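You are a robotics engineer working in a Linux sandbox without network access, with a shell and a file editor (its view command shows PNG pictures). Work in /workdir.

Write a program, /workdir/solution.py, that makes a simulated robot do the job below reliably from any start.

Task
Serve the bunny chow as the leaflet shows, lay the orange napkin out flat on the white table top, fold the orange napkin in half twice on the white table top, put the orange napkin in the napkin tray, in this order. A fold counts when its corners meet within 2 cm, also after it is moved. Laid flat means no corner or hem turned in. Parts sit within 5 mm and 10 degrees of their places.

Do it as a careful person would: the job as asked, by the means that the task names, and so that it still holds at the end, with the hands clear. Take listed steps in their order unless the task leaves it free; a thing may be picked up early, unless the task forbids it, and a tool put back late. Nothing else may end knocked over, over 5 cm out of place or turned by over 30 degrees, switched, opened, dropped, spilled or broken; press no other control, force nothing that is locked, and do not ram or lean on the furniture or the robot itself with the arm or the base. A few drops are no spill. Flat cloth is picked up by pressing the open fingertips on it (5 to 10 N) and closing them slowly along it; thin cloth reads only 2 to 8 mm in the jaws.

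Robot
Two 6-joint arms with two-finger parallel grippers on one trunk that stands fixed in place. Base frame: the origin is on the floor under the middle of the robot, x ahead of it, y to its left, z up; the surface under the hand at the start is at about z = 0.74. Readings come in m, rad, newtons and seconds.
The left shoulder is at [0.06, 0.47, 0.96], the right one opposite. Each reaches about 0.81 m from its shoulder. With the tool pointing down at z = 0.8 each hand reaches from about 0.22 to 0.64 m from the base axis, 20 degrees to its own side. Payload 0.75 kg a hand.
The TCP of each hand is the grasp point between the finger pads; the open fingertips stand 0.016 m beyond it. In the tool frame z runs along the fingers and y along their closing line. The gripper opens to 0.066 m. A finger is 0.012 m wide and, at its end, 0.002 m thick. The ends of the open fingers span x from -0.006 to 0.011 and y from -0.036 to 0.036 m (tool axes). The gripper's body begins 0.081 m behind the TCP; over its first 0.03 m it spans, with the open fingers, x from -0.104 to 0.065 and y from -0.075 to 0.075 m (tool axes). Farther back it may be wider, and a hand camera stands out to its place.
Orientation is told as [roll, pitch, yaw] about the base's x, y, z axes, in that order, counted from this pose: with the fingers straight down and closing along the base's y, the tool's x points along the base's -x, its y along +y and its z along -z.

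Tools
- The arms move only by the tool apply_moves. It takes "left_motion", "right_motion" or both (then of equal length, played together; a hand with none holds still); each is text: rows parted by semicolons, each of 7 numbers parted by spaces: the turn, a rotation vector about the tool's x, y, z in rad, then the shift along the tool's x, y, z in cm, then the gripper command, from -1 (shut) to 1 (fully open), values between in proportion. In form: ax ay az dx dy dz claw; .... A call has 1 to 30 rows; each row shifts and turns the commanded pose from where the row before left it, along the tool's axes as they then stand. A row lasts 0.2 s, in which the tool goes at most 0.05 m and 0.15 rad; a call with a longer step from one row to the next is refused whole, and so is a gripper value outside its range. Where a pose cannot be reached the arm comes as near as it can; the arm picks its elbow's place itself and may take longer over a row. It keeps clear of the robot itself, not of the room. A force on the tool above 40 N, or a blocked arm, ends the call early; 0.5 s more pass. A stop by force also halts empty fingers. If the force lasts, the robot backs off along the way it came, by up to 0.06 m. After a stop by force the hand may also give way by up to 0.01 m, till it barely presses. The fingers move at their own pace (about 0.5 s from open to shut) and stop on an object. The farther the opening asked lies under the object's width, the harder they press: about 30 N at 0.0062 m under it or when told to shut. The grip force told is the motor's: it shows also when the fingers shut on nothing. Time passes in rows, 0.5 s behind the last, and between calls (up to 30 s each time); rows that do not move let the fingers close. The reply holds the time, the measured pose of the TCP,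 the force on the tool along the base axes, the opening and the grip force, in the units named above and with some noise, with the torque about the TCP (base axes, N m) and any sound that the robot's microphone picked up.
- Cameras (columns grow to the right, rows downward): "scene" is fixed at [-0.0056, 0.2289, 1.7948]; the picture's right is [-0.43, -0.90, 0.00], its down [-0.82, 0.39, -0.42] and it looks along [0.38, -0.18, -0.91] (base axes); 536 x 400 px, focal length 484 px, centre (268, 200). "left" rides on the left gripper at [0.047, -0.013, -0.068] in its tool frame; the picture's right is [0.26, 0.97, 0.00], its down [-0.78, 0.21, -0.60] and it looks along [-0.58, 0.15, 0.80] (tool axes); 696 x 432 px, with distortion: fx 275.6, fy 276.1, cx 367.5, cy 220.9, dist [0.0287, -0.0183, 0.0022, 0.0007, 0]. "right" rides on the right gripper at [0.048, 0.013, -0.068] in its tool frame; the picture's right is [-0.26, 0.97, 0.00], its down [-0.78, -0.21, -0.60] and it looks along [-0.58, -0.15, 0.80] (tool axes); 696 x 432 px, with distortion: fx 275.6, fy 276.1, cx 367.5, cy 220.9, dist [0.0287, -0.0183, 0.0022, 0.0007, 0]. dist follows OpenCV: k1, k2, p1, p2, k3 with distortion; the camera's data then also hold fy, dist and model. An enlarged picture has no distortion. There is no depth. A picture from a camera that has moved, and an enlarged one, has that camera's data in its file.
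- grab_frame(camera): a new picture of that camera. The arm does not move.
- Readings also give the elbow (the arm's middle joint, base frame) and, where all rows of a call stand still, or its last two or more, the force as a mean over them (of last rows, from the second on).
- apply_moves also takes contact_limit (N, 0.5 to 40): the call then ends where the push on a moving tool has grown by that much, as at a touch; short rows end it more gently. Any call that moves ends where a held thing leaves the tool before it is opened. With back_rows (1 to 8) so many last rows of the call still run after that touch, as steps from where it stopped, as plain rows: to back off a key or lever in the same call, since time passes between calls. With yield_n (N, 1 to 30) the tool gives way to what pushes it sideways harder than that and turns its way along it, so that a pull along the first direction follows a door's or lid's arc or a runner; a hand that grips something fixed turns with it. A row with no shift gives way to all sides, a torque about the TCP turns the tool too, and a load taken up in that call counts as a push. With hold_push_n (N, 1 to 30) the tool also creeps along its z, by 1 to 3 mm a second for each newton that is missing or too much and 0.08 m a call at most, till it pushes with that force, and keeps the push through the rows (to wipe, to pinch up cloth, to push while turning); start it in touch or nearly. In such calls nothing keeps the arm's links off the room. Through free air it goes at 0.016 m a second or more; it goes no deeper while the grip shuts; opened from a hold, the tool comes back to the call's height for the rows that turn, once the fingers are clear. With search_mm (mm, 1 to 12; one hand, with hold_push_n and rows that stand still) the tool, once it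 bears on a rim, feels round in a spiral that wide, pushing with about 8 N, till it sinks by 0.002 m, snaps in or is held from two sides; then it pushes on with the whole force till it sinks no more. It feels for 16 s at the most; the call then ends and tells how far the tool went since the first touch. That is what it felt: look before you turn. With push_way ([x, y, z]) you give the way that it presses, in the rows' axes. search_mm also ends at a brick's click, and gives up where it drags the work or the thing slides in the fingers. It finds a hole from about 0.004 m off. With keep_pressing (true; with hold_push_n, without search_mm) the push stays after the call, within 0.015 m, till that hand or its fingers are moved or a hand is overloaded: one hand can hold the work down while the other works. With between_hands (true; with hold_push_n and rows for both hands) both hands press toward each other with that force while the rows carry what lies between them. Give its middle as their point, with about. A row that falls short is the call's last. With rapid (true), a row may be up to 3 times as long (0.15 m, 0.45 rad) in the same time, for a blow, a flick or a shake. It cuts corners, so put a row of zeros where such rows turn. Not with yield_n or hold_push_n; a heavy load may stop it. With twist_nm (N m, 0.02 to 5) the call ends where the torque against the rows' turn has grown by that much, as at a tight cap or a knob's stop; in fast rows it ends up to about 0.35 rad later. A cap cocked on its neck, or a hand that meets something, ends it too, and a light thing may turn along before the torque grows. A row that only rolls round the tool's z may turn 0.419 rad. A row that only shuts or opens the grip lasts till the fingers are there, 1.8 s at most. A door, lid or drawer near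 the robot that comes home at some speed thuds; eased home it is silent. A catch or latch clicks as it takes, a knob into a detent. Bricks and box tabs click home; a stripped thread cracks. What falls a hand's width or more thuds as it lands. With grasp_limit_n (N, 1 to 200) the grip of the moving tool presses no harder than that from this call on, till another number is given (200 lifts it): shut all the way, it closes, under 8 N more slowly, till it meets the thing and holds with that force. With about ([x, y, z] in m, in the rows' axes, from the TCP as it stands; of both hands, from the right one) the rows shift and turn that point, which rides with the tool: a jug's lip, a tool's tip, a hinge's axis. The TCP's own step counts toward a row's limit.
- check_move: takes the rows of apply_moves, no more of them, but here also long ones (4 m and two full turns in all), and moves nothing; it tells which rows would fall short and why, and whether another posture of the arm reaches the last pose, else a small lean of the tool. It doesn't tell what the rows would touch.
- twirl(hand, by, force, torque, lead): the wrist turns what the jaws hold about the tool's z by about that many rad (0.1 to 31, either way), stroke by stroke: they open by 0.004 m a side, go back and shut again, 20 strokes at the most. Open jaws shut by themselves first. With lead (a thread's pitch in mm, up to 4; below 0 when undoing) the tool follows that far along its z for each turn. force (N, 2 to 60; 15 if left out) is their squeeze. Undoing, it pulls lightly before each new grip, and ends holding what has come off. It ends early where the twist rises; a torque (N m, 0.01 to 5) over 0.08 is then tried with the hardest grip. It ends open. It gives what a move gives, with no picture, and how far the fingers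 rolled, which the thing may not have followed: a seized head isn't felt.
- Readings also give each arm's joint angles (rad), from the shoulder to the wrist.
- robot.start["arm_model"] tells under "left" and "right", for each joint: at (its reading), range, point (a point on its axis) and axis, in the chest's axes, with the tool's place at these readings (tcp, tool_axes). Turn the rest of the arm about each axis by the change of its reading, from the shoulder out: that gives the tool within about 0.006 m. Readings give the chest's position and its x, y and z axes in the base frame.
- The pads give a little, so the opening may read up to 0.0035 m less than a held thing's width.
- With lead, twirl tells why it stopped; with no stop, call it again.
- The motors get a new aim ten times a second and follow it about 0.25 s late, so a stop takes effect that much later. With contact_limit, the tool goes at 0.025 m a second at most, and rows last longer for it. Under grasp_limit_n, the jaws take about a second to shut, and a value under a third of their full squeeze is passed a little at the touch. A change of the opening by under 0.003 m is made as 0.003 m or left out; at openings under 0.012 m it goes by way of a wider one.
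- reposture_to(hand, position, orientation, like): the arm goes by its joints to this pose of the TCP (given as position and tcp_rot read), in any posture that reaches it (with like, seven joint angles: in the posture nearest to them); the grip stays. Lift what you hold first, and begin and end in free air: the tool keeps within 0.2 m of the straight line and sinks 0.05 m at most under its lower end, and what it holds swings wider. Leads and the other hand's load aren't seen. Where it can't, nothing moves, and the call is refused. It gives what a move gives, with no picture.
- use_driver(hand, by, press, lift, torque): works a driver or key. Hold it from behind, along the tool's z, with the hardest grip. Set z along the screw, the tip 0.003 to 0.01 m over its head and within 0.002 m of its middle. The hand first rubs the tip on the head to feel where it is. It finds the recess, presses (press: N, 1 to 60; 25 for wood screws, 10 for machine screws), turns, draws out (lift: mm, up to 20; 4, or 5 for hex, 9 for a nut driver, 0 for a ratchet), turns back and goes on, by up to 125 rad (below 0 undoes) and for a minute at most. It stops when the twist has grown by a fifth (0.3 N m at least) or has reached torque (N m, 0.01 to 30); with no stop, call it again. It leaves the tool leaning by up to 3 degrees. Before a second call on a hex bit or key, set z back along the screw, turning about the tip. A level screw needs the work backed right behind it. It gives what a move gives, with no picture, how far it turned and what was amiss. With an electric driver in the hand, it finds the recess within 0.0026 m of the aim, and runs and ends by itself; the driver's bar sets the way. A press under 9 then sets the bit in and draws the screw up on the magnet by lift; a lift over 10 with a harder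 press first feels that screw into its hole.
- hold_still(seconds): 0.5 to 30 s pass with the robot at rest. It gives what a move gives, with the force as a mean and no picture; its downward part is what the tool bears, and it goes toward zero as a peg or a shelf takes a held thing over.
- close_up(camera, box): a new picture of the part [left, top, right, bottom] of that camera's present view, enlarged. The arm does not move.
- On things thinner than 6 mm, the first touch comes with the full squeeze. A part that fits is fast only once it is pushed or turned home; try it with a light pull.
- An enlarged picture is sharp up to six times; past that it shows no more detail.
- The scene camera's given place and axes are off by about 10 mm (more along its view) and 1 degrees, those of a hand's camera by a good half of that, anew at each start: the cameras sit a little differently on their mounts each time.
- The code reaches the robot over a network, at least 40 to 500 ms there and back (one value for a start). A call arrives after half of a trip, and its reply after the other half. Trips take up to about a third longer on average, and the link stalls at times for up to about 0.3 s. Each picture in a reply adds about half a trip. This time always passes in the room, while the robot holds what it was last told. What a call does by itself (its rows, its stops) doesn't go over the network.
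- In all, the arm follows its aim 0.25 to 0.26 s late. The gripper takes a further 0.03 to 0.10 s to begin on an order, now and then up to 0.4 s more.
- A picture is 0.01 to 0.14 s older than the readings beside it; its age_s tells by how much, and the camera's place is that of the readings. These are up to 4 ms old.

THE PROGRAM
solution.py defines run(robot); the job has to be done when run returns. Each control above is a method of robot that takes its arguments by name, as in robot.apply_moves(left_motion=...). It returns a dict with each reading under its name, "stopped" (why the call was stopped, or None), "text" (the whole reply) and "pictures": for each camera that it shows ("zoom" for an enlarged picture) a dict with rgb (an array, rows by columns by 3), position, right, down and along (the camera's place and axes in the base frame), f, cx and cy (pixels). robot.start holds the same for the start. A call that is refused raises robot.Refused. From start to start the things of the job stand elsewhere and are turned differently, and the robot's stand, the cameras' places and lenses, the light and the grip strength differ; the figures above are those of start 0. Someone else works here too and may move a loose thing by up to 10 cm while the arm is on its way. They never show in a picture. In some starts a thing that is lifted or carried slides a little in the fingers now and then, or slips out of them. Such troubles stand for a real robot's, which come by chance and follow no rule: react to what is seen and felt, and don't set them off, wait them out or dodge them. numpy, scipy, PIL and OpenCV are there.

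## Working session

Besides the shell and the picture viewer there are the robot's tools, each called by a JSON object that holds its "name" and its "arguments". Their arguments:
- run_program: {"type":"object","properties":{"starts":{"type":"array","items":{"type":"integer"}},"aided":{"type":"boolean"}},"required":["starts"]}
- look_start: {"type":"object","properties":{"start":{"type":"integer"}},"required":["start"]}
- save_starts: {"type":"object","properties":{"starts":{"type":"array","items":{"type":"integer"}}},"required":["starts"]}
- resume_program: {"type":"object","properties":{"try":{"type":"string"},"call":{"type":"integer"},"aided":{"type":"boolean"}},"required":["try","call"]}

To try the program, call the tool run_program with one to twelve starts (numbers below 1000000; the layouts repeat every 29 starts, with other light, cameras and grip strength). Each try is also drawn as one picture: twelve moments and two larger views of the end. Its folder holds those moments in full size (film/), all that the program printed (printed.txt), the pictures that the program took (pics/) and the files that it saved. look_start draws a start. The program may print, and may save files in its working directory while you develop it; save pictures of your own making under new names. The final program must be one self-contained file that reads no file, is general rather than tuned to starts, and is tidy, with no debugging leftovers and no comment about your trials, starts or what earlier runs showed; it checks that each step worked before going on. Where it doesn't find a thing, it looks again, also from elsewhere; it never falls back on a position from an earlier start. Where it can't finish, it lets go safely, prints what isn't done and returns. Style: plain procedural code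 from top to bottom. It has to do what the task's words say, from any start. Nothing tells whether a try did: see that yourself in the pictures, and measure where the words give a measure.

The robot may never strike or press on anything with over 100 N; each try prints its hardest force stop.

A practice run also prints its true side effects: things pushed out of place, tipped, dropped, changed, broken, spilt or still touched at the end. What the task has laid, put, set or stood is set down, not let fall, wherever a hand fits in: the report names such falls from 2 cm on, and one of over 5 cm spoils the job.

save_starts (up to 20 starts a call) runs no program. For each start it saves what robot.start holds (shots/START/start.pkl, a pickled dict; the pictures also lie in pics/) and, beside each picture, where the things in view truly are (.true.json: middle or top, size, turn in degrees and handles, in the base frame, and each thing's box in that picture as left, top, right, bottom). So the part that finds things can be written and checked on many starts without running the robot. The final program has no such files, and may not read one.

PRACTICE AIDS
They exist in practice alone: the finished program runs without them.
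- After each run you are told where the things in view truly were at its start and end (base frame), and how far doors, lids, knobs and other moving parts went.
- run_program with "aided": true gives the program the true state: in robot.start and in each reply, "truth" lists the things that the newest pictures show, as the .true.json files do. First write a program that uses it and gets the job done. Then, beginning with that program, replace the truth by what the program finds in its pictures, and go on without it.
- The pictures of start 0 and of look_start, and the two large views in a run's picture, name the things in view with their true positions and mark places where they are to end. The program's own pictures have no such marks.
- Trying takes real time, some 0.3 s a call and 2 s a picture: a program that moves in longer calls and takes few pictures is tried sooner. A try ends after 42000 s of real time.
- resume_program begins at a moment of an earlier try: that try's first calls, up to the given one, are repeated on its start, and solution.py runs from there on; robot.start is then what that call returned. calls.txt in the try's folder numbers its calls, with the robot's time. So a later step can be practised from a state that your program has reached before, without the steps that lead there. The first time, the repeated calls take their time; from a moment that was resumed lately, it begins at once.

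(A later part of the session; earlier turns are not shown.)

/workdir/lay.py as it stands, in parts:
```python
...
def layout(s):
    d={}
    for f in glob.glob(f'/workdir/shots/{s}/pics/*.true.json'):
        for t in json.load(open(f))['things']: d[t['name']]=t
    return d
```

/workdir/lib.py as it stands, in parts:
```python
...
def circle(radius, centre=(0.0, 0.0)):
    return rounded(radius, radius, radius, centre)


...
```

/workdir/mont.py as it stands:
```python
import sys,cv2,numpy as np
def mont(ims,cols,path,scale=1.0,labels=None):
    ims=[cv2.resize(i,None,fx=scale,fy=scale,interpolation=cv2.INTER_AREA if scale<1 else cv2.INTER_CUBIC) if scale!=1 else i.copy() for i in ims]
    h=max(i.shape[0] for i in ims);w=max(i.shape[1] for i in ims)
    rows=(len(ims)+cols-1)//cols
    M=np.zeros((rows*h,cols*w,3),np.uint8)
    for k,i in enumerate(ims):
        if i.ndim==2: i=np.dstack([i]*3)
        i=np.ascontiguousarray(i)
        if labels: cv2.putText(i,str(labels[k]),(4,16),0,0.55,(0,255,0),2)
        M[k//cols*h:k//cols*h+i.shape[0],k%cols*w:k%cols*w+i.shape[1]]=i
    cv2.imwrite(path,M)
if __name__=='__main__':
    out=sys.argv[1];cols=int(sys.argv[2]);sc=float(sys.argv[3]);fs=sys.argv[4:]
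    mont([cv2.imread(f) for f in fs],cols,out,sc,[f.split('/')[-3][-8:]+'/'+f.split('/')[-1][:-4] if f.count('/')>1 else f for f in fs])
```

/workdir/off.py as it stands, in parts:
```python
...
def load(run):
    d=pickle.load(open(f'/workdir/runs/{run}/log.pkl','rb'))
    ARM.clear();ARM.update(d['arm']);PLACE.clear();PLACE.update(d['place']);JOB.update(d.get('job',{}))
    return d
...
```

```bash
cd /workdir; cat src/p3_survey.py; cat dev_hooks.py
```

```text
# ---------------------------------------------------------------- calibration

FAULT_SPREAD = np.r_[0.02, 0.012, 0.012, 0.05, 0.04, 0.06, 0.008, 0.008, 0.008, [0.012] * 3, [0.01] * 3]
LOOSE = np.array([0.03, 0.03, 0.02, 0.1, 0.1, 0.15])


def finger_edges():
    rows = []
    for sign in (-1, 1):
        end, near, far = (finger_points(OPENING, sign, back) for back in (0.0, 0.03, 0.045))
        for a, b, count in ((near[0], end[0], 14), (end[1], end[2], 7), (end[2], far[2], 14)):
            points = a + np.linspace(0.15, 0.85, count)[:, None] * (b - a)
            rows.append(np.c_[points, np.tile(np.r_[sign * unit(b - a), -4, 0, 0], (count, 1))])
    return np.vstack(rows)


def sighting(view, name, fit, floor):
    """A fit, kept as the shape's pose in the camera's frame with a matrix that weighs errors in it."""
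    spread = np.linalg.inv(fit["information"] + np.diag(1 / LOOSE ** 2)) + np.diag(np.square(floor))
    return dict(hand=view["hand"], joints=view["joints"], name=name, weigh=np.linalg.inv(np.linalg.cholesky(spread)),
                origin=view["axes"].T @ (fit["origin"] - view["eye"]), axes=view["axes"].T @ fit["axes"])


def sight_fingers(hand, views):
    """Find the open fingers, which stay dark in all pictures; they show where the camera truly sits."""
    tone = np.zeros_like(views[0]["tone"])
    tone[..., 0] = np.minimum(np.max([view["tone"][..., 0] for view in views], 0), 0.7)
    view = dict(views[0], tone=tone, eye=ARM[hand]["mount"][0], axes=ARM[hand]["mount"][1])
    edges, shifts = finger_edges(), np.arange(-0.03, 0.0301, 0.002)
    shifts = np.stack(np.meshgrid(shifts, shifts, shifts), -1).reshape(-1, 1, 3)
    pixels = project(view, edges[:, :3] + shifts)
    across = 4 * unit(project(view, edges[:, :3] + 0.001 * edges[:, 3:6] + shifts) - pixels)[..., ::-1] * [-1, 1]
    light = cv2.GaussianBlur(tone[..., 0], (0, 0), 2.5)
    score = (sample(light, pixels + across, 0.3) - sample(light, pixels - across, 0.3)).mean(1)
    fit = fit_shape(view, lambda eye: edges, shifts[score.argmax(), 0], np.eye(3), [0.01] * 3 + [0.012] * 3,
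                    free=view["inside"] > 0)
    return sighting(view, "fingers", fit, [0.0001] * 3 + [0.004, 0.004, 0.002]) if fit["share"] > 0.7 else None


def calibrate(sightings):
    """Find both arms' faults, with the places of the board and the tray, from all sightings.
    Gives each sighting's remaining error."""
    names = sorted({s["name"] for s in sightings} - {"fingers"})

    def errors(x):
        rows = []
        for s in sightings:
            fault = x[:15] if s["hand"] == "left" else x[15:30]
            if s["name"] == "fingers":
                tool = origin, axes = np.zeros(3), np.eye(3)
            else:
                tool = true_tool(s["hand"], s["joints"], fault)
                origin, axes = lying_at(x[30:].reshape(-1, 3)[names.index(s["name"])])
            eye, camera = camera_at(s["hand"], *tool, fault)
            rows.append(s["weigh"] @ np.r_[axes.T @ (eye + camera @ s["origin"] - origin), spin_of(axes.T @ camera @ s["axes"])])
        return np.array(rows)

    def cost(x):
        rows = errors(x)
        return np.r_[(rows / (1 + (rows ** 2).sum(1, keepdims=True) / 25) ** 0.25).ravel(), x[:30] / np.tile(FAULT_SPREAD, 2)]

    start = np.concatenate([ARM[hand]["fault"] for hand in HANDS] + [PLACE[name] for name in names])
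    x = least_squares(cost, start, x_scale=0.01, max_nfev=20, ftol=1e-4).x
    for hand, fault in zip(HANDS, (x[:15], x[15:30])):
        aimed = joints_for(hand, ARM[hand]["goal"])
        ARM[hand]["fault"] = fault
        tcp, axes = true_tool(hand, aimed, fault)
        ARM[hand]["goal"] = make_pose(hand, tcp + axes @ TIP, axes)
    PLACE.update(zip(names, x[30:].reshape(-1, 3)))
    return length(errors(x))


def sight_thing(view, name):
    """Measure the board or the tray in one picture, near where it is thought to lie."""
    guess, score = spot([view], name, PLACE[name][:2] - 0.04, PLACE[name][:2] + 0.04)
    guess[2] = PLACE[name][2] + wrap(guess[2] - PLACE[name][2], np.pi if name == "board" else np.pi / 2)
    fit = max((fit_thing(view, name, *lying_at(place), LOOSE, reaches=(16, 10, 6, 3, 2, 2)) for place in (PLACE[name], guess)),
              key=lambda fit: fit["met"])
    if fit["met"] < (130 if name == "board" else 90) or fit["share"] < 0.55:
        return []
    return [sighting(view, name, fit, [0.0003] * 3 + [0.002] * 3 if name == "board" else [0.001] * 3 + [0.006] * 3)]


def aim_camera(hand, target, distance, angles):
    """Poses with these angles that show the target in the free part of the hand's picture."""
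    poses = np.c_[np.zeros((len(angles), 3)), angles]
    axes = attitude(poses)
    offset, mounted = camera_at(hand, np.zeros(3), np.eye(3), ARM[hand]["fault"])
    ray = mounted @ unit(np.array([0.0, -0.42, 1.0]))
    poses[:, :3] = target - axes @ (offset + distance * ray - TIP)
    return poses


def calibration_poses(hand, name, count):
    """Poses as unlike each other as may be, all of which show this thing."""
    target = at_height(PLACE[name], TABLE)
    angles = np.stack(np.meshgrid([-0.35, 0, 0.35], np.arange(-0.7, 0.6, 0.2),
                                  bearing(hand, target) + np.arange(-1.8, 1.9, 0.45)), -1).reshape(-1, 3)
    poses = np.vstack([aim_camera(hand, target, distance, angles) for distance in (0.26, 0.33)])
    poses = poses[reachable(hand, poses) & (poses[:, 2] > 0.9) & (poses[:, 0] > 0.22) & (poses[:, 0] < 0.44)]
    joints = joints_for(hand, poses) * [2, 2, 2, 1, 1, 0.6]
    chosen = [int(np.abs(poses[:, 3:5]).sum(1).argmin())] if len(poses) else []
    while 0 < len(chosen) < min(count, len(poses)):
        chosen.append(int(length(joints[:, None] - joints[chosen]).min(1).argmax()))
    return list(poses[chosen][np.argsort(poses[chosen, 5])])


def overview_poses(hand, shift=0.0):
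    side = SIDE[hand]
    return [np.array([x, side * y + shift, z, 0.0, pitch, -0.26 * side])
            for x, y, z, pitch in ((0.28, 0.3, 1.06, 0.15), (0.39, 0.22, 1.06, 0.05), (0.46, 0.32, 1.06, -0.15))]


def overview(hands, shift=0.0):
    """Pictures of the whole table from high up."""
    views = []
    for step in range(3):
        glide({hand: overview_poses(hand, shift * SIDE[hand])[step] for hand in hands}, opening=OPENING)
        views += [look(hand) for hand in hands]
    return views


def survey():
    """Look over the table and calibrate both arms on the fingers, the board and the tray."""
    views = overview(HANDS)
    for hand in HANDS:
        ARM[hand]["white"] = np.median([view["white"] for view in views if view["hand"] == hand], 0)
    sightings = [sight_fingers(hand, [view for view in views if view["hand"] == hand]) for hand in HANDS]
    calibrate(sightings)
    views = [place_view(view) for view in views]
    for hand, name in (("right", "board"), ("left", "tray")):
        own = [view for view in views if view["hand"] == hand]
        PLACE[name], score = spot(own, name, (0.15, -0.7), (0.6, 0.8))
        print(name, PLACE[name], score)
        if name == "board":
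            turned = [PLACE[name] + [0, 0, half] for half in (0, np.pi)]
            PLACE[name] = max(turned, key=lambda place: sum(
                fit_thing(view, name, *lying_at(place), LOOSE, reaches=(10, 6, 3, 2))["met"] for view in own))
        for view in own:
            sightings += sight_thing(view, name)
    print(calibrate(sightings).round(1))
    for plan in ({"right": ("board", 6), "left": ("tray", 4)}, {"left": ("board", 3)}):
        poses = {hand: calibration_poses(hand, *plan[hand]) if hand in plan else [rest_pose(hand)] for hand in HANDS}
        for step in range(max(len(p) for p in poses.values())):
            glide({hand: poses[hand][step] for hand in HANDS if step < len(poses[hand])})
            for hand in plan:
                if step < len(poses[hand]):
                    views.append(look(hand))
                    sightings += sight_thing(views[-1], plan[hand][0])
        print(calibrate(sightings).round(1))
    return [place_view(view) for view in views]


# ---- development hooks
import pickle as _pk, time as _time, copy as _copy, os as _os
np.set_printoptions(precision=4, suppress=True, linewidth=170)
_LOG = []
_DEV = dict(calls=0, n=0, truth={})
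_mv = make_view
def make_view(hand, picture):
    v = _mv(hand, picture)
    _LOG.append(dict(hand=hand, picture=picture, reply={k: x for k, x in JOB['reply'].items() if k != 'pictures'}, arm=_copy.deepcopy(ARM), place=_copy.deepcopy(PLACE), tag=JOB.get('tag'), truth=_copy.deepcopy(_DEV['truth']), call=_DEV['calls']))
    v['n'] = len(_LOG) - 1
    return v
class _Proxy:
    def __init__(s, r):
        s.r = r; s.start = r.start; s.Refused = r.Refused; s.note(r.start)
    def note(s, reply):
        for t in reply.get('truth', []): _DEV['truth'][t['name']] = t
    def __getattr__(s, k):
        f = getattr(s.r, k)
        def g(**a):
            r = f(**a); _DEV['calls'] += 1; s.note(r)
            if k == 'apply_moves' and (r['stopped'] or any(' hand' in q for q in r)): print('   [%d] stop:' % _DEV['calls'], r['stopped'], [(q, r[q]) for q in r if ' hand' in q])
            return r
        return g
_begin = begin
def begin(robot):
    _begin(_Proxy(robot))
def truth(name):
    for k, t in _DEV['truth'].items():
        if name in k and 'centre' in t: return t
def checkpoint(tag):
    print('checkpoint', tag, 'call', _DEV['calls'], 'time', JOB['reply']['time'])
    _pk.dump(dict(arm=ARM, place=PLACE, dev=_DEV, job={k: v for k, v in JOB.items() if k != 'robot'}), open('ck_%s.pkl' % tag, 'wb'))
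def restore(robot, run, tag):
    d = _pk.load(open('/workdir/runs/%s/ck_%s.pkl' % (run, tag), 'rb'))
    ARM.update(d['arm']); PLACE.update(d['place']); JOB.update(d['job']); _DEV.update(d['dev']); JOB['robot'] = _Proxy(robot)
def dump():
    _pk.dump(dict(log=_LOG, arm=ARM, place=PLACE, start=JOB['robot'].start, job={k: v for k, v in JOB.items() if k not in ('robot', 'reply')}), open('log.pkl', 'wb'))
def st(tag='', hands=HANDS):
    r = JOB['reply']
    print(tag, 't', r['time'], *['%s %s F%s gap %.4f g%.0f' % (h[0], where(h).round(4), r[h + '_wrist_force'], gap(h), r[h + '_grasp_force']) for h in hands])
def snap(name, cam='scene', at=None, rad=0.3):
    r = JOB['robot']
    if cam == 'scene' and at is not None:
        if 'scene' not in _DEV: _DEV['scene'] = {k: v for k, v in r.grab_frame(camera='scene')['pictures']['scene'].items() if k != 'rgb'}
        p = _DEV['scene']; l = (np.asarray(at) - p['position']) @ camera_axes(p); u, v = l[:2] / l[2] * p['f'] + [p['cx'], p['cy']]; s = rad * p['f'] / l[2]
        p = r.close_up(camera='scene', box=[int(max(0, u - s * 1.34)), int(max(0, v - s)), int(min(536, u + s * 1.34)), int(min(400, v + s))])['pictures']['zoom']
    elif cam == 'scene': p = r.grab_frame(camera=cam)['pictures'][cam]
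    else: p = r.grab_frame(camera=cam)['pictures'][cam]; make_view(cam, p)
    _DEV['n'] += 1
    cv2.imwrite('x%02d_%s.png' % (_DEV['n'], name), p['rgb'][..., ::-1])
def nap(tag=''):
    n = truth('orange napkin'); C = np.array(n['own_corners'])
    print(tag, 'nap', n['own_corners'], n['lies_open'], n['top_z'], np.round([np.linalg.norm(C[a] - C[(a + 1) % 4]) for a in range(4)], 3), {k: v for k, v in n.items() if k not in ('own_corners', 'lies_open', 'top_z', 'box', 'name', 'corners', 'centre')}); return C
```

```bash
cd /workdir; cat ex_cloth.py; cat e3.py; cat off.py; cat m.sh; cat lay.py; ls runs
```

```text
def tilted(hand, point, yaw, lean):
    out = bearing(hand, point)
    axes = spin(np.r_[way(out - np.pi / 2), 0] * lean) @ turn(2, yaw) @ DOWN
    return make_pose(hand, point, axes)
def least_lean(hand, point, yaw):
    for lean in np.arange(0,1.6,.05):
        if reachable(hand, tilted(hand, point, yaw, lean)): return tilted(hand, point, yaw, lean+.08 if lean else 0)
    print('UNREACHABLE',hand,point)
def lifting(hand): return JOB['reply'][hand + '_wrist_force'][2]
def take_lag(hand): ARM[hand]['lead'] = inverse(hand, *ARM[hand]['aim']) - read_joints(hand)
def descend(poses, **o):
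    glide({h: raised(p, .02) for h, p in poses.items()}, pace=.012, **o)
    for h in poses: ARM[h]['idle'] = lifting(h)
    for z in (.007, 0):
        for h in poses: take_lag(h)
        glide({h: raised(p, z) for h, p in poses.items()}, pace=.01, fine=True)
def press(hands, force):
    for _ in range(8):
        weak = [h for h in hands if lifting(h) - ARM[h]['idle'] < force - 1]
        if not weak: return
        for h in weak: ARM[h]['lead'][1] += np.clip((force - lifting(h) + ARM[h]['idle']) / 700, .002, .012)
        play({h: [np.r_[ARM[h]['goal'], ARM[h]['opening']]] * 2 for h in weak})
def pinch(poses, opening, force=7, rows=8):
    glide({h: raised(p, .06) for h, p in poses.items()}, opening=opening)
    descend(poses); press(poses, force)
    for h in poses: print('   touch', h, ((where(h) - poses[h]) * 1e3).round(1), 'F', round(lifting(h) - ARM[h]['idle'], 1), end=' ')
    set_opening(poses, 0, rows); shut(poses)
    print('gap', [gap(h) for h in poses], 'F', [round(lifting(h) - ARM[h]['idle'], 1) for h in poses])
def lay_go(poses, opening=.05, force=4):
    descend(poses); press(poses, force); set_opening(poses, opening, 6)
    glide({h: raised(p, .06) for h, p in poses.items()}, pace=.015)
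def wedge_corners(views, low, high, step=.0015):
    points = grid(np.asarray(low) - .045, np.asarray(high) + .045, step)
    like = np.nan_to_num(from_above(views, [likeness(v, 'cloth') for v in views], at_height(points, TABLE + .001)), nan=.5)
    k = grid((-30 * step,) * 2, (30.5 * step,) * 2, step)
    angles = np.arange(0, 2 * np.pi, np.radians(4)); S = []
    for a in angles:
        u, v = k @ way(a - np.pi / 4), k @ way(a + np.pi / 4); near, far = np.minimum(u, v), np.maximum(u, v)
        s = 1
        for im, m in ((like, (near > 0) & (near < .006) & (far < .04)), (like, (near > 0) & (far < .012)), (1 - like, (near < 0) & (near > -.006) & (far < .04))):
            s = s * cv2.matchTemplate(im, (m / m.sum()).astype(np.float32), cv2.TM_CCORR)
        S.append(s)
    S = np.array(S); best = S.max(0); pk = (best == ndimage.maximum_filter(best, 13)) & (best > .5)
    return sorted([(float(best[i, j]), points[i + 30, j + 30], angles[S[:, i, j].argmax()]) for i, j in zip(*np.nonzero(pk))], key=lambda c: -c[0])
def peek(hand, target, yaw=None, dist=.22):
    b = bearing(hand, target)
    for pitch in np.arange(.3, -.9, -.1):
        p = aim_camera(hand, at_height(target, TABLE), dist, np.array([[0, pitch, b if yaw is None else yaw]]))[0]
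        if reachable(hand, p) and p[2] > .83: break
    glide({hand: p}, opening=OPENING); return look(hand)
def see_corner(hand, hint, r=.025):
    v = peek(hand, hint); c = wedge_corners([v], hint[:2] - r, hint[:2] + r)
    print('  corner', hand, [(round(s, 2), p.round(4), round(a, 2)) for s, p, a in c[:2]], 'hint', hint)
    return c[0][1], c[0][2]
def yaw_near(hand, point, yaw, want):
    return make_pose(hand, at_height(point, TABLE), turn(2, want + wrap(yaw - want, np.pi)) @ DOWN)
def pitched(hand, xy, yaw, z=TABLE):
    for lean in np.arange(0, 1.2, .05):
        for s in (1, -1):
            p = make_pose(hand, at_height(xy, z), turn(2, yaw) @ turn(1, s * lean) @ DOWN)
            q = joints_for(hand, p)
            if reachable(hand, p) and q[1] < 1.1: return p
    print('NO PITCH', hand, xy, yaw)
def shut(hands):
    for _ in range(4):
        if all(JOB['reply'][h + '_grasp_force'] > 15 for h in hands): return
        set_opening(hands, 0)
def pinch_point(c, a, yaw, opening, margin=.005):
    hems = way(a + np.array([-1, 1]) * np.pi / 4); d = way(yaw + np.pi / 2); e = way(yaw)
    return c + (margin + np.abs(hems @ d) * opening / 2 + np.abs(hems @ e) * .003) @ hems
def run(robot):
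    restore(robot,'019_start22','flat')
    try:
        C=nap();m=np.array([.38,.04,.75]);P={};y0=.02
        for h,k in(('left',1),('right',2)):
            c,a=see_corner(h,C[k]);glide({h:raised(ARM[h]['goal'],.03)+[0,SIDE[h]*.2,0,0,0,0]})
            y=a-np.pi/2;P[h]=pitched(h,pinch_point(c,a,y,.036),y);print(P[h],reachable(h,P[h]))
        for h in HANDS:
            glide({h:raised(P[h],.14)});pinch({h:P[h]},.036,rows=4);snap('pinched',h)
        nap()
        Y={'left':-.78,'right':-.78}
        def at(x,z,w,yaw=Y): return {h:least_lean(h,[x,y0+SIDE[h]*w/2,z],yaw[h]) for h in HANDS}
        glide({h:raised(P[h],.08) for h in HANDS},pace=.015)
        for a,z in((0,.95),(.5,1.02),(1.,1.04),(np.pi/2,1.04)):
            glide({h:least_lean(h,at_height(np.array([.4,-.05+a*.04])-SIDE[h]*.105*way(-a),z),P[h][5]-a*(h=='right')) for h in HANDS},pace=.02);nap()
        glide(at(.5,1.04,.218),pace=.02);st();nap();snap('s',at=m+[.05,0,.1]);checkpoint('hang')
        for x,z in((.5,1.0),(.45,.95),(.38,.88),(.31,.81),(.25,.775)):
            glide(at(x,z,.218),pace=.02);nap()
        lay_go(at(.24,.741,.218),.04);nap()
        glide({h:rest_pose(h) for h in HANDS});snap('s',at=m);nap()
        checkpoint('flat')
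    finally: dump()
# offline helpers
import pickle, copy, cv2, numpy as np
from lib import *
import lib
from mont import mont
np.set_printoptions(precision=4, suppress=True, linewidth=170)
def load(run):
    d=pickle.load(open(f'/workdir/runs/{run}/log.pkl','rb'))
    ARM.clear();ARM.update(d['arm']);PLACE.clear();PLACE.update(d['place']);JOB.update(d.get('job',{}))
    return d
def view_of(e):
    JOB['reply']=e['reply'];v=make_view(e['hand'],e['picture']);v['truth']=e.get('truth');v['tag']=e.get('tag');return v
def draw(view,pts,col=(0,255,0),im=None,s=1):
    im=cv2.resize(view['rgb'][...,::-1],None,fx=s,fy=s,interpolation=cv2.INTER_CUBIC) if im is None else im
    for p in project(view,pts):
        if np.abs(p).max()<3000: cv2.circle(im,(int((p[0]+.5)*s*16-8),int((p[1]+.5)*s*16-8)),10,col,-1,cv2.LINE_AA,4)
    return im
def crop(im,view,pts,s,m=15):
    p=project(view,pts);a=np.maximum(p.min(0)-m,0)*s;b=(p.max(0)+m)*s
    return im[int(a[1]):int(b[1]),int(a[0]):int(b[0])]
#!/bin/bash
# m.sh cols scale [glob]: montage of the snaps of the newest run
cd /workdir; r=$(ls -d runs/* | tail -1); rm -f v/a.png; python3 - "$1" "$2" $r/${3:-x*}.png <<'P'
import sys,cv2
from mont import mont
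fs=sys.argv[3:]
mont([cv2.resize(i,(640,int(640*i.shape[0]/i.shape[1]))) for i in map(cv2.imread,fs)],int(sys.argv[1]),'v/a.png',float(sys.argv[2]),[f.split('/')[-1][:-4] for f in fs])
P
import json,glob,numpy as np
def layout(s):
    d={}
    for f in glob.glob(f'/workdir/shots/{s}/pics/*.true.json'):
        for t in json.load(open(f))['things']: d[t['name']]=t
    return d
003_start5
004_start4
005_start7
006_start8
007_start0
007_start15
007_start17
007_start8
008_start4
009_start15
009_start17
010_start0
010_start13
010_start4
011_start13
012_start13
013_start13
014_start13
015_start13
016_start13
017_start22
018_start22
019_start22
020_start22
021_start22
022_start22
```

```bash
cd /workdir; for r in 020 021 022; do echo == $r; cat runs/${r}_start22/printed.txt | cut -c1-260; ls runs/${r}_start22 | tr '\n' ' '; done; cat e4.py
```

```text
== 020
 nap [[0.289, 0.167, 0.74], [0.263, -0.094, 0.741], [0.551, -0.102, 0.742], [0.504, 0.13, 0.741]] 0.82 0.766 [0.262 0.288 0.237 0.218] {}
  corner left [(0.9, array([ 0.262, -0.095]), np.float64(0.77)), (0.55, array([ 0.2815, -0.095 ]), np.float64(0.7))] hint [ 0.263 -0.094  0.741]
[ 0.2821 -0.0755  0.74    0.      0.      0.7679] False
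  corner right [(0.72, array([ 0.5485, -0.1075]), np.float64(2.44)), (0.57, array([ 0.547, -0.094]), np.float64(2.44))] hint [ 0.551 -0.102  0.742]
[ 0.5271 -0.0895  0.74    0.      0.     -0.6981] False
   touch left [  2.4  -3.7   1.8 -12.5   4.8  -3.2] F 8.5 gap [0.0019] F [6.5]
   [113] stop: None [('right hand out of reach, approached as far as the arm can', 'row 1 (row 1: joint 2 at its end (1 is at the shoulder); short by 0.019 m and 0.017 rad)')]
   [114] stop: None [('right hand out of reach, approached as far as the arm can', 'row 3 (row 3: joint 2 at its end (1 is at the shoulder); short by 0.009 m and 0.0 rad)')]
   [116] stop: None [('right hand out of reach, approached as far as the arm can', 'row 1 (row 1: joint 2 at its end (1 is at the shoulder); short by 0.007 m and 0.017 rad)')]
   touch right [-5.7 -5.  -0.1 -5.3  1.3 -3.4] F 7.1 gap [0.0074] F [6.6]
 nap [[0.287, 0.164, 0.741], [0.266, -0.099, 0.75], [0.533, -0.115, 0.742], [0.507, 0.122, 0.741]] 0.76 0.764 [0.264 0.268 0.238 0.224] {}
   [122] stop: stopped in row 6 (right hand): the force on the tool passed its limit at 40 N (the readings are from after the stop); the commanded pose is now the measured one [('stopped in row 6 (right hand)', 'the force on the tool passed its limit at 40 N (
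 nap [[0.264, 0.092, 0.741], [0.263, -0.047, 0.911], [0.531, -0.072, 0.939], [0.492, 0.03, 0.741]] 0.38 0.946 [0.22  0.271 0.226 0.236] {}
 nap [[0.301, 0.006, 0.768], [0.285, 0.047, 0.985], [0.504, -0.108, 1.012], [0.502, -0.058, 0.791]] 0.16 1.025 [0.221 0.27  0.227 0.212] {}
 nap [[0.325, 0.086, 0.787], [0.335, 0.109, 1.006], [0.45, -0.132, 1.035], [0.462, -0.094, 0.808]] 0.14 1.045 [0.22  0.269 0.23  0.227] {}
UNREACHABLE right [ 0.4    -0.1072  1.04  ]
Traceback (most recent call last):
  File "solution.py", line 856, in run
    glide({h:least_lean(h,at_height(np.array([.4,-.05+a*.04])-SIDE[h]*.12*way(-a),z),P[h][5]-a) for h in HANDS},pace=.02);nap()
    ~~~~~^^^^^^^^^^^^^^^^^^^^^^^^^^^^^^^^^^^^^^^^^^^^^^^^^^^^^^^^^^^^^^^^^^^^^^^^^^^^^^^^^^^^^^^^^^^^^^^^^^^^^^^^^^^^^^^^
  File "solution.py", line 219, in glide
    routes = {hand: np.vstack([ARM[hand]["goal"], route]) for hand, route in routes.items()}
                    ~~~~~~~~~^^^^^^^^^^^^^^^^^^^^^^^^^^^^
ValueError: all the input array dimensions except for the concatenation axis must match exactly, but along dimension 1, the array at index 0 has size 6 and the array at index 1 has size 1
calls.txt film film.png log.pkl pics printed.txt solution.py x06_pinched.png x07_pinched.png == 021
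 nap [[0.289, 0.167, 0.74], [0.263, -0.094, 0.741], [0.551, -0.102, 0.742], [0.504, 0.13, 0.741]] 0.82 0.766 [0.262 0.288 0.237 0.218] {}
  corner left [(0.91, array([ 0.262, -0.095]), np.float64(0.77)), (0.55, array([ 0.2815, -0.095 ]), np.float64(0.7))] hint [ 0.263 -0.094  0.741]
[ 0.2821 -0.0755  0.74   -0.0362  0.0482  0.765 ] True
  corner right [(0.72, array([ 0.5485, -0.1075]), np.float64(2.44)), (0.57, array([ 0.547, -0.094]), np.float64(2.44))] hint [ 0.551 -0.102  0.742]
NO PITCH right [ 0.5271 -0.0895] 5.585053606381854
Traceback (most recent call last):
  File "solution.py", line 859, in run
    P[h]=pitched(h,c+way(a)*.028,a+np.pi) if h=='right' else least_lean(h,at_height(c+way(a)*.028,TABLE),a);P[h][3]*=.3;print(P[h],reachable(h,P[h]))
                                                                                                            ~~~~^^^
TypeError: 'NoneType' object is not subscriptable
calls.txt film film.png log.pkl pics printed.txt solution.py == 022
 nap [[0.289, 0.167, 0.74], [0.263, -0.094, 0.741], [0.551, -0.102, 0.742], [0.504, 0.13, 0.741]] 0.82 0.766 [0.262 0.288 0.237 0.218] {}
  corner left [(0.91, array([ 0.262, -0.095]), np.float64(0.77)), (0.55, array([ 0.2815, -0.095 ]), np.float64(0.7))] hint [ 0.263 -0.094  0.741]
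[ 0.2822 -0.0755  0.74    0.     -0.1    -0.8029] True
  corner right [(0.72, array([ 0.5485, -0.1075]), np.float64(2.44)), (0.57, array([ 0.547, -0.094]), np.float64(2.44))] hint [ 0.551 -0.102  0.742]
[ 0.527  -0.0895  0.74   -0.     -0.15    0.8727] True
   touch left [  2.5  -2.9   2.2  -2.1 -13.1  -1.5] F 6.4 gap [0.0019] F [5.6]
   touch right [  2.1   0.9   0.8  -1.3 -14.6   4.2] F 7.2 gap [0.0] F [5.8]
 nap [[0.284, 0.166, 0.741], [0.271, -0.085, 0.741], [0.529, -0.091, 0.74], [0.502, 0.128, 0.741]] 0.84 0.764 [0.251 0.258 0.221 0.221] {}
 nap [[0.237, 0.109, 0.741], [0.286, -0.047, 0.909], [0.438, -0.16, 0.742], [0.458, 0.079, 0.741]] 0.6 0.929 [0.234 0.253 0.24  0.223] {}
 nap [[0.209, 0.096, 0.777], [0.297, 0.02, 0.986], [0.262, -0.057, 0.761], [0.438, 0.067, 0.741]] 0.26 1.008 [0.239 0.24  0.216 0.234] {}
 nap [[0.277, 0.158, 0.795], [0.334, 0.075, 1.011], [0.325, 0.075, 0.779], [0.43, 0.085, 0.741]] 0.19 1.032 [0.238 0.232 0.112 0.178] {}
 nap [[0.356, 0.196, 0.796], [0.387, 0.119, 1.016], [0.377, 0.114, 0.782], [0.428, 0.093, 0.741]] 0.14 1.037 [0.235 0.234 0.069 0.137] {}
 t 204.2 l [ 0.4977  0.1307  1.0286  0.0337 -0.246  -0.7816] F[-13.6, 10.6, -5.3] gap 0.0019 g26 r [ 0.5    -0.0897  1.0313  0.3037 -0.0256 -0.7877] F[2.1, 2.2, 2.7] gap 0.0000 g0
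 nap [[0.48, 0.203, 0.787], [0.49, 0.131, 1.015], [0.472, 0.135, 0.792], [0.461, 0.108, 0.762]] 0.14 1.037 [0.239 0.224 0.042 0.1  ] {}
checkpoint hang call 131 time 204.2
 nap [[0.464, 0.191, 0.754], [0.49, 0.13, 0.976], [0.471, 0.1, 0.747], [0.455, 0.106, 0.752]] 0.16 0.998 [0.232 0.232 0.018 0.085] {}
 nap [[0.49, 0.188, 0.751], [0.44, 0.132, 0.922], [0.473, 0.098, 0.741], [0.452, 0.105, 0.741]] 0.2 0.943 [0.187 0.187 0.022 0.092] {}
 nap [[0.49, 0.191, 0.752], [0.367, 0.132, 0.851], [0.469, 0.085, 0.741], [0.452, 0.105, 0.743]] 0.25 0.873 [0.169 0.157 0.026 0.094] {}
 nap [[0.451, 0.195, 0.748], [0.298, 0.133, 0.785], [0.459, 0.068, 0.741], [0.436, 0.101, 0.743]] 0.31 0.807 [0.169 0.179 0.04  0.095] {}
 nap [[0.395, 0.196, 0.746], [0.239, 0.131, 0.754], [0.435, 0.063, 0.741], [0.397, 0.099, 0.743]] 0.32 0.788 [0.169 0.208 0.052 0.097] {}
 nap [[0.385, 0.195, 0.747], [0.219, 0.134, 0.741], [0.428, 0.064, 0.741], [0.39, 0.099, 0.743]] 0.34 0.784 [0.177 0.22  0.052 0.096] {}
 nap [[0.385, 0.195, 0.747], [0.219, 0.134, 0.741], [0.428, 0.064, 0.741], [0.39, 0.099, 0.743]] 0.34 0.784 [0.177 0.22  0.052 0.096] {}
checkpoint flat call 143 time 222.4
calls.txt ck_flat.pkl ck_hang.pkl film film.png log.pkl pics printed.txt solution.py x06_pinched.png x07_pinched.png x08_s.png x09_s.png def rep(h,tag):
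    r=JOB['reply'];q=read_joints(h);lag=inverse(h,*ARM[h]['aim'])-q
    print(tag,'miss',((where(h)-ARM[h]['goal'])*1e3).round(1),'lag',(lag*1e3).round(0),'F',r[h+'_wrist_force'],r[h+'_torque'])
def run(robot):
    restore(robot,'010_start13','survey')
    h='left'
    ARM[h]['drifted']=True;renew_aim(h);rep(h,'renew')
    for xy in ((.55,.25),(.35,.55),(.24,.12)):
        p=make_pose(h,at_height(xy,TABLE),turn(2,bearing(h,xy)+np.pi/2)@DOWN);print(p,joints_for(h,p))
        glide({h:[raised(p,.15),raised(p,.05)]},opening=.05);rep(h,'hi')
        glide({h:[raised(p,.015)]},pace=.01);rep(h,'lo')
        ARM[h]['lead']=inverse(h,*ARM[h]['aim'])-read_joints(h)
        glide({h:[raised(p,.004)]},pace=.01,fine=True);rep(h,'hover')
        ARM[h]['lead']=inverse(h,*ARM[h]['aim'])-read_joints(h)
        glide({h:[p]},pace=.01,fine=True);rep(h,'on')
        for k in range(5):
            ARM[h]['lead'][1]+=.006;play({h:[np.r_[p,.05]]*3});rep(h,'press')
        ARM[h]['lead'][2]+=.006;play({h:[np.r_[p,.05]]*3});rep(h,'elbow')
        glide({h:[raised(p,.15)]});rep(h,'up')
```

View /workdir/start0/pics/000_scene.png

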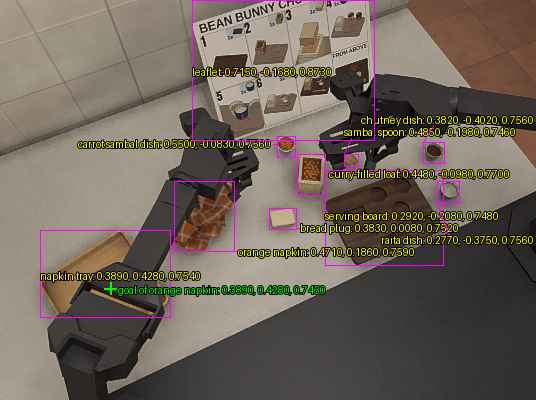

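```bash
cd /workdir; cat > lv.py <<'E'
from lay import layout
import numpy as np, cv2
from mont import mont
ims=[]
def P(p): return (int((0.75-p[1])*300),int((0.82-p[0])*300))
for s in range(29):
    d=layout(s); im=np.full((215,420,3),255,np.uint8)
    for k,t in d.items():
        if 'centre' not in t: continue
        c=np.array(t['centre'][:2])
        if 'own_corners' in t:
            for i,q in enumerate(t['own_corners']): cv2.putText(im,str(i),(P(q)[0]-4,P(q)[1]+4),0,.45,(0,90,255),2)
            continue
        if 'size' not in t: continue
        a=np.radians(t.get('turn',t.get('turn_deg',0)));R=np.array([[np.cos(a),-np.sin(a)],[np.sin(a),np.cos(a)]])
        h=np.array(t['size'][:2])/2
        pts=[P(c+R@(h*sg)) for sg in np.array([[1,1],[1,-1],[-1,-1],[-1,1]])]
        cv2.polylines(im,[np.array(pts)],True,(0,0,0),1)
    for y in (.47,-.47): cv2.circle(im,P((.06,y)),int(.59*300),(255,150,150),1)
    ims.append(im)
print(layout(0)['serving board'],layout(0)['orange napkin'])
mont(ims,4,'v/a.png',1,[str(i) for i in range(29)])
E
python3 lv.py
```

```text
{'name': 'serving board', 'centre': [0.292, -0.208, 0.748], 'size': [0.224, 0.166, 0.016], 'yaw': -93.0, 'tilt': 0, 'foot_top_z': [0.74, 0.756]} {'name': 'orange napkin', 'centre': [0.471, 0.186, 0.759], 'corners': [[0.577, 0.158, 0.744], [0.531, 0.258, 0.743], [0.391, 0.2, 0.741], [0.506, 0.051, 0.741]], 'top_z': 0.805, 'own_corners': [[0.447, 0.205, 0.741], [0.422, 0.133, 0.749], [0.506, 0.051, 0.741], [0.531, 0.258, 0.743]], 'lies_open': 0.28, 'box': [248, 79, 441, 227]}
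```

```bash
cd /workdir; sed -i "s/t.get('turn',t.get('turn_deg',0))/t['yaw']/" lv.py; python3 lv.py >/dev/null
```

```text
(no output)
```

View /workdir/v/a.png

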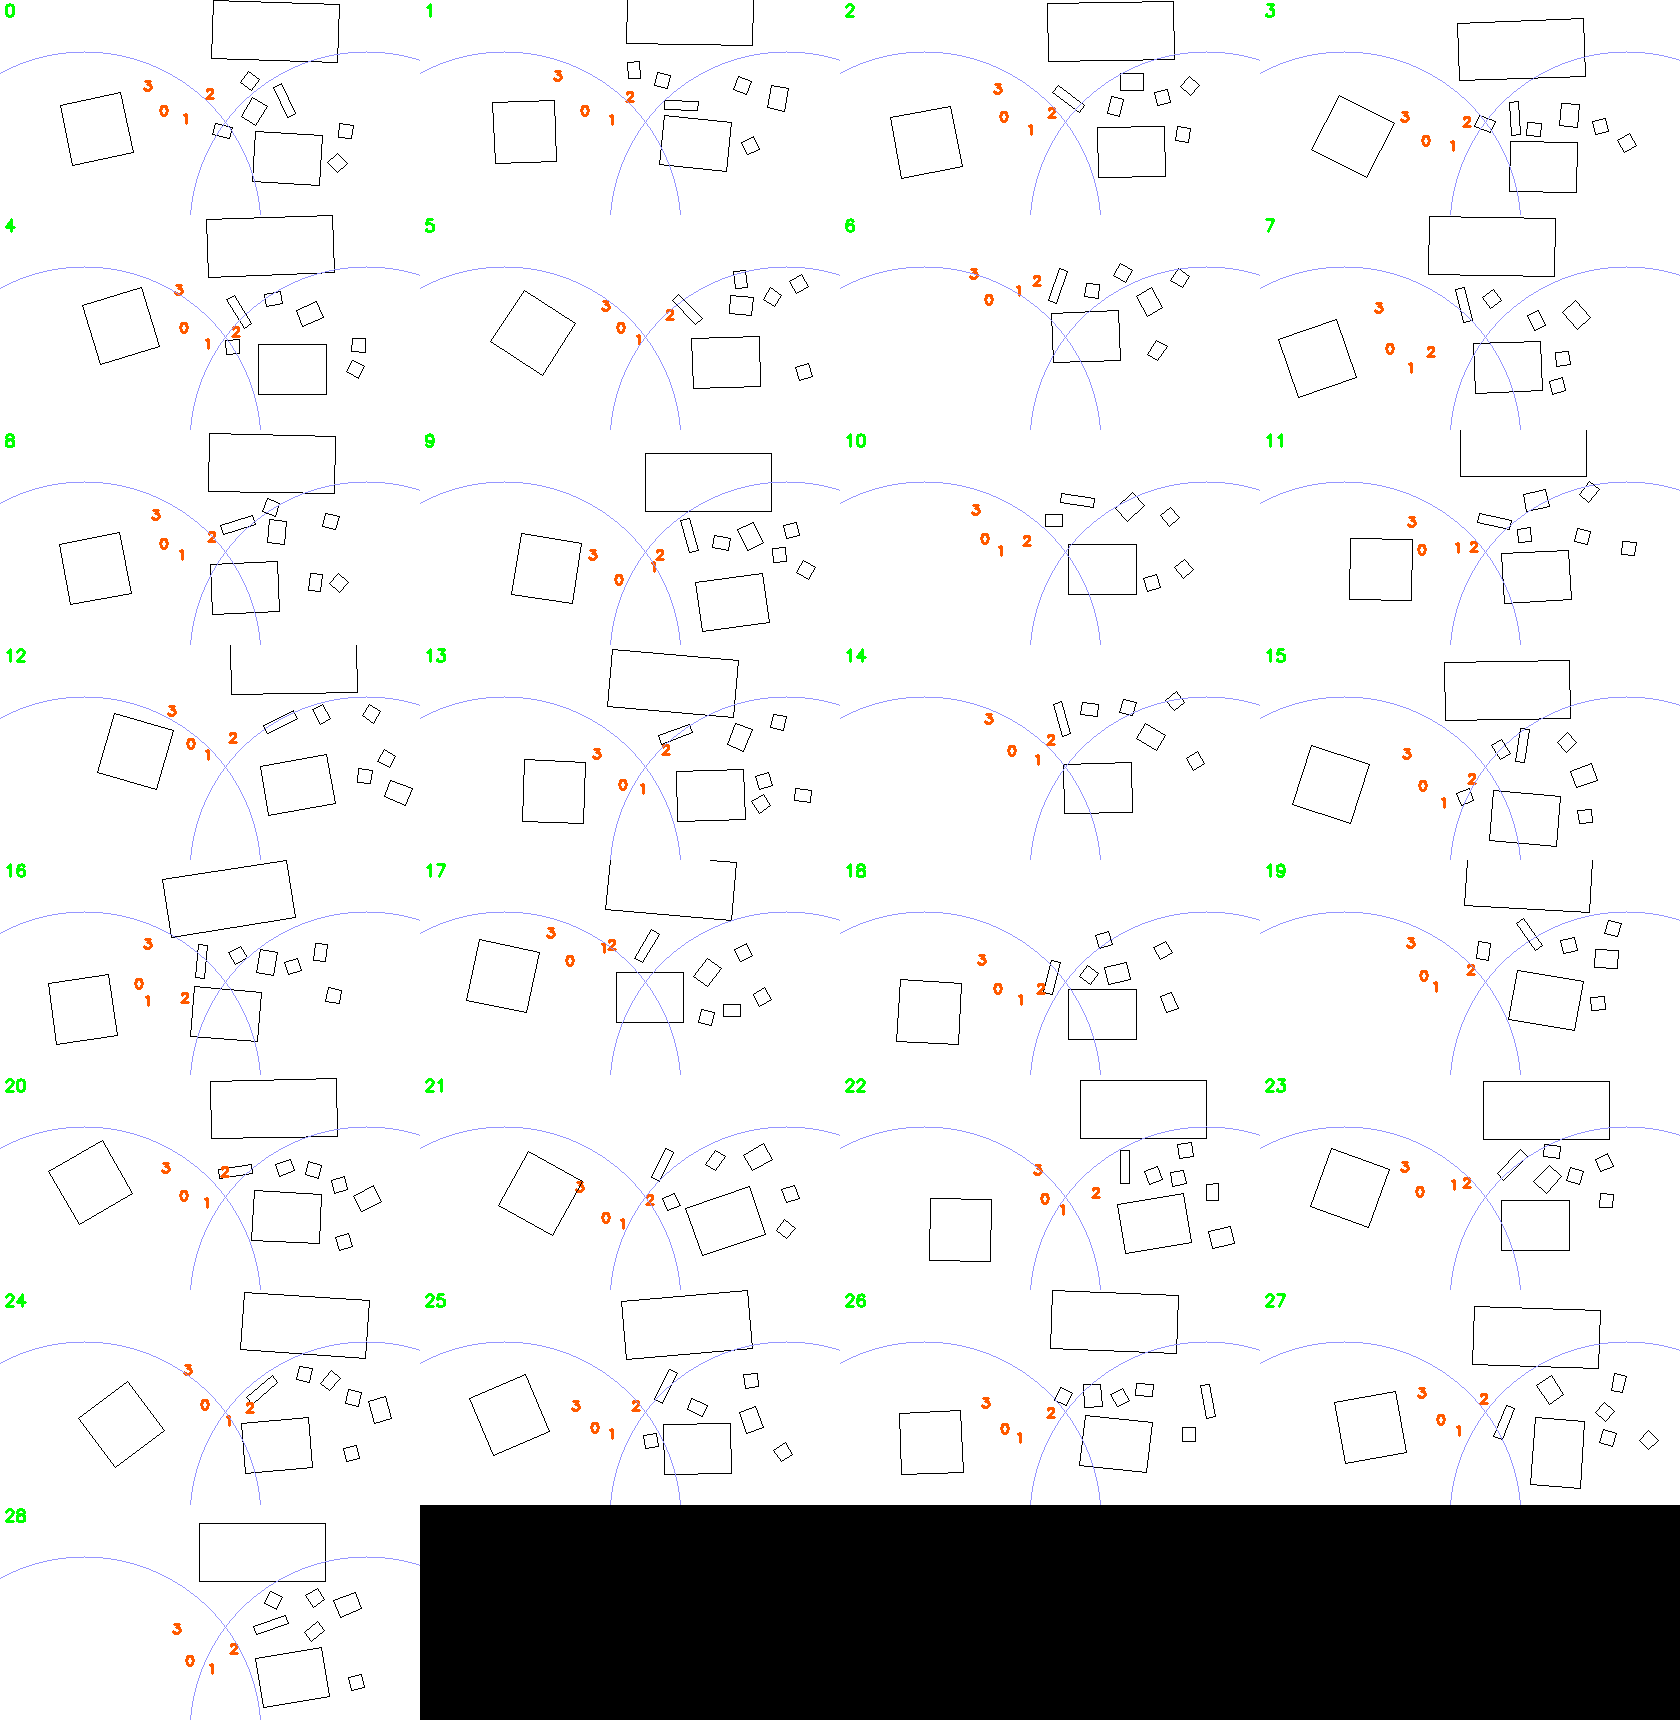

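```bash
cd /workdir; ls shots/0/pics; python3 - <<'E'
import cv2,json,glob,numpy as np
from mont import mont
ims=[];lab=[]
for s in range(29):
    best=None
    for f in glob.glob(f'shots/{s}/pics/*left.true.json'):
        for t in json.load(open(f))['things']:
            if t['name']=='orange napkin':
                im=cv2.imread(f.replace('.true.json','.png'));b=t['box']
                cx,cy=(b[0]+b[2])//2,(b[1]+b[3])//2
                im=cv2.copyMakeBorder(im,200,200,200,200,0)
                ims.append(cv2.resize(im[cy+200-110:cy+200+110,cx+200-135:cx+200+135],None,fx=1.1,fy=1.1));lab.append(str(s))
mont(ims,6,'v/a.png',1,lab)
E
```

```text
000_left.json
000_left.png
000_left.true.json
000_right.json
000_right.png
000_right.true.json
000_scene.json
000_scene.png
000_scene.true.json
```

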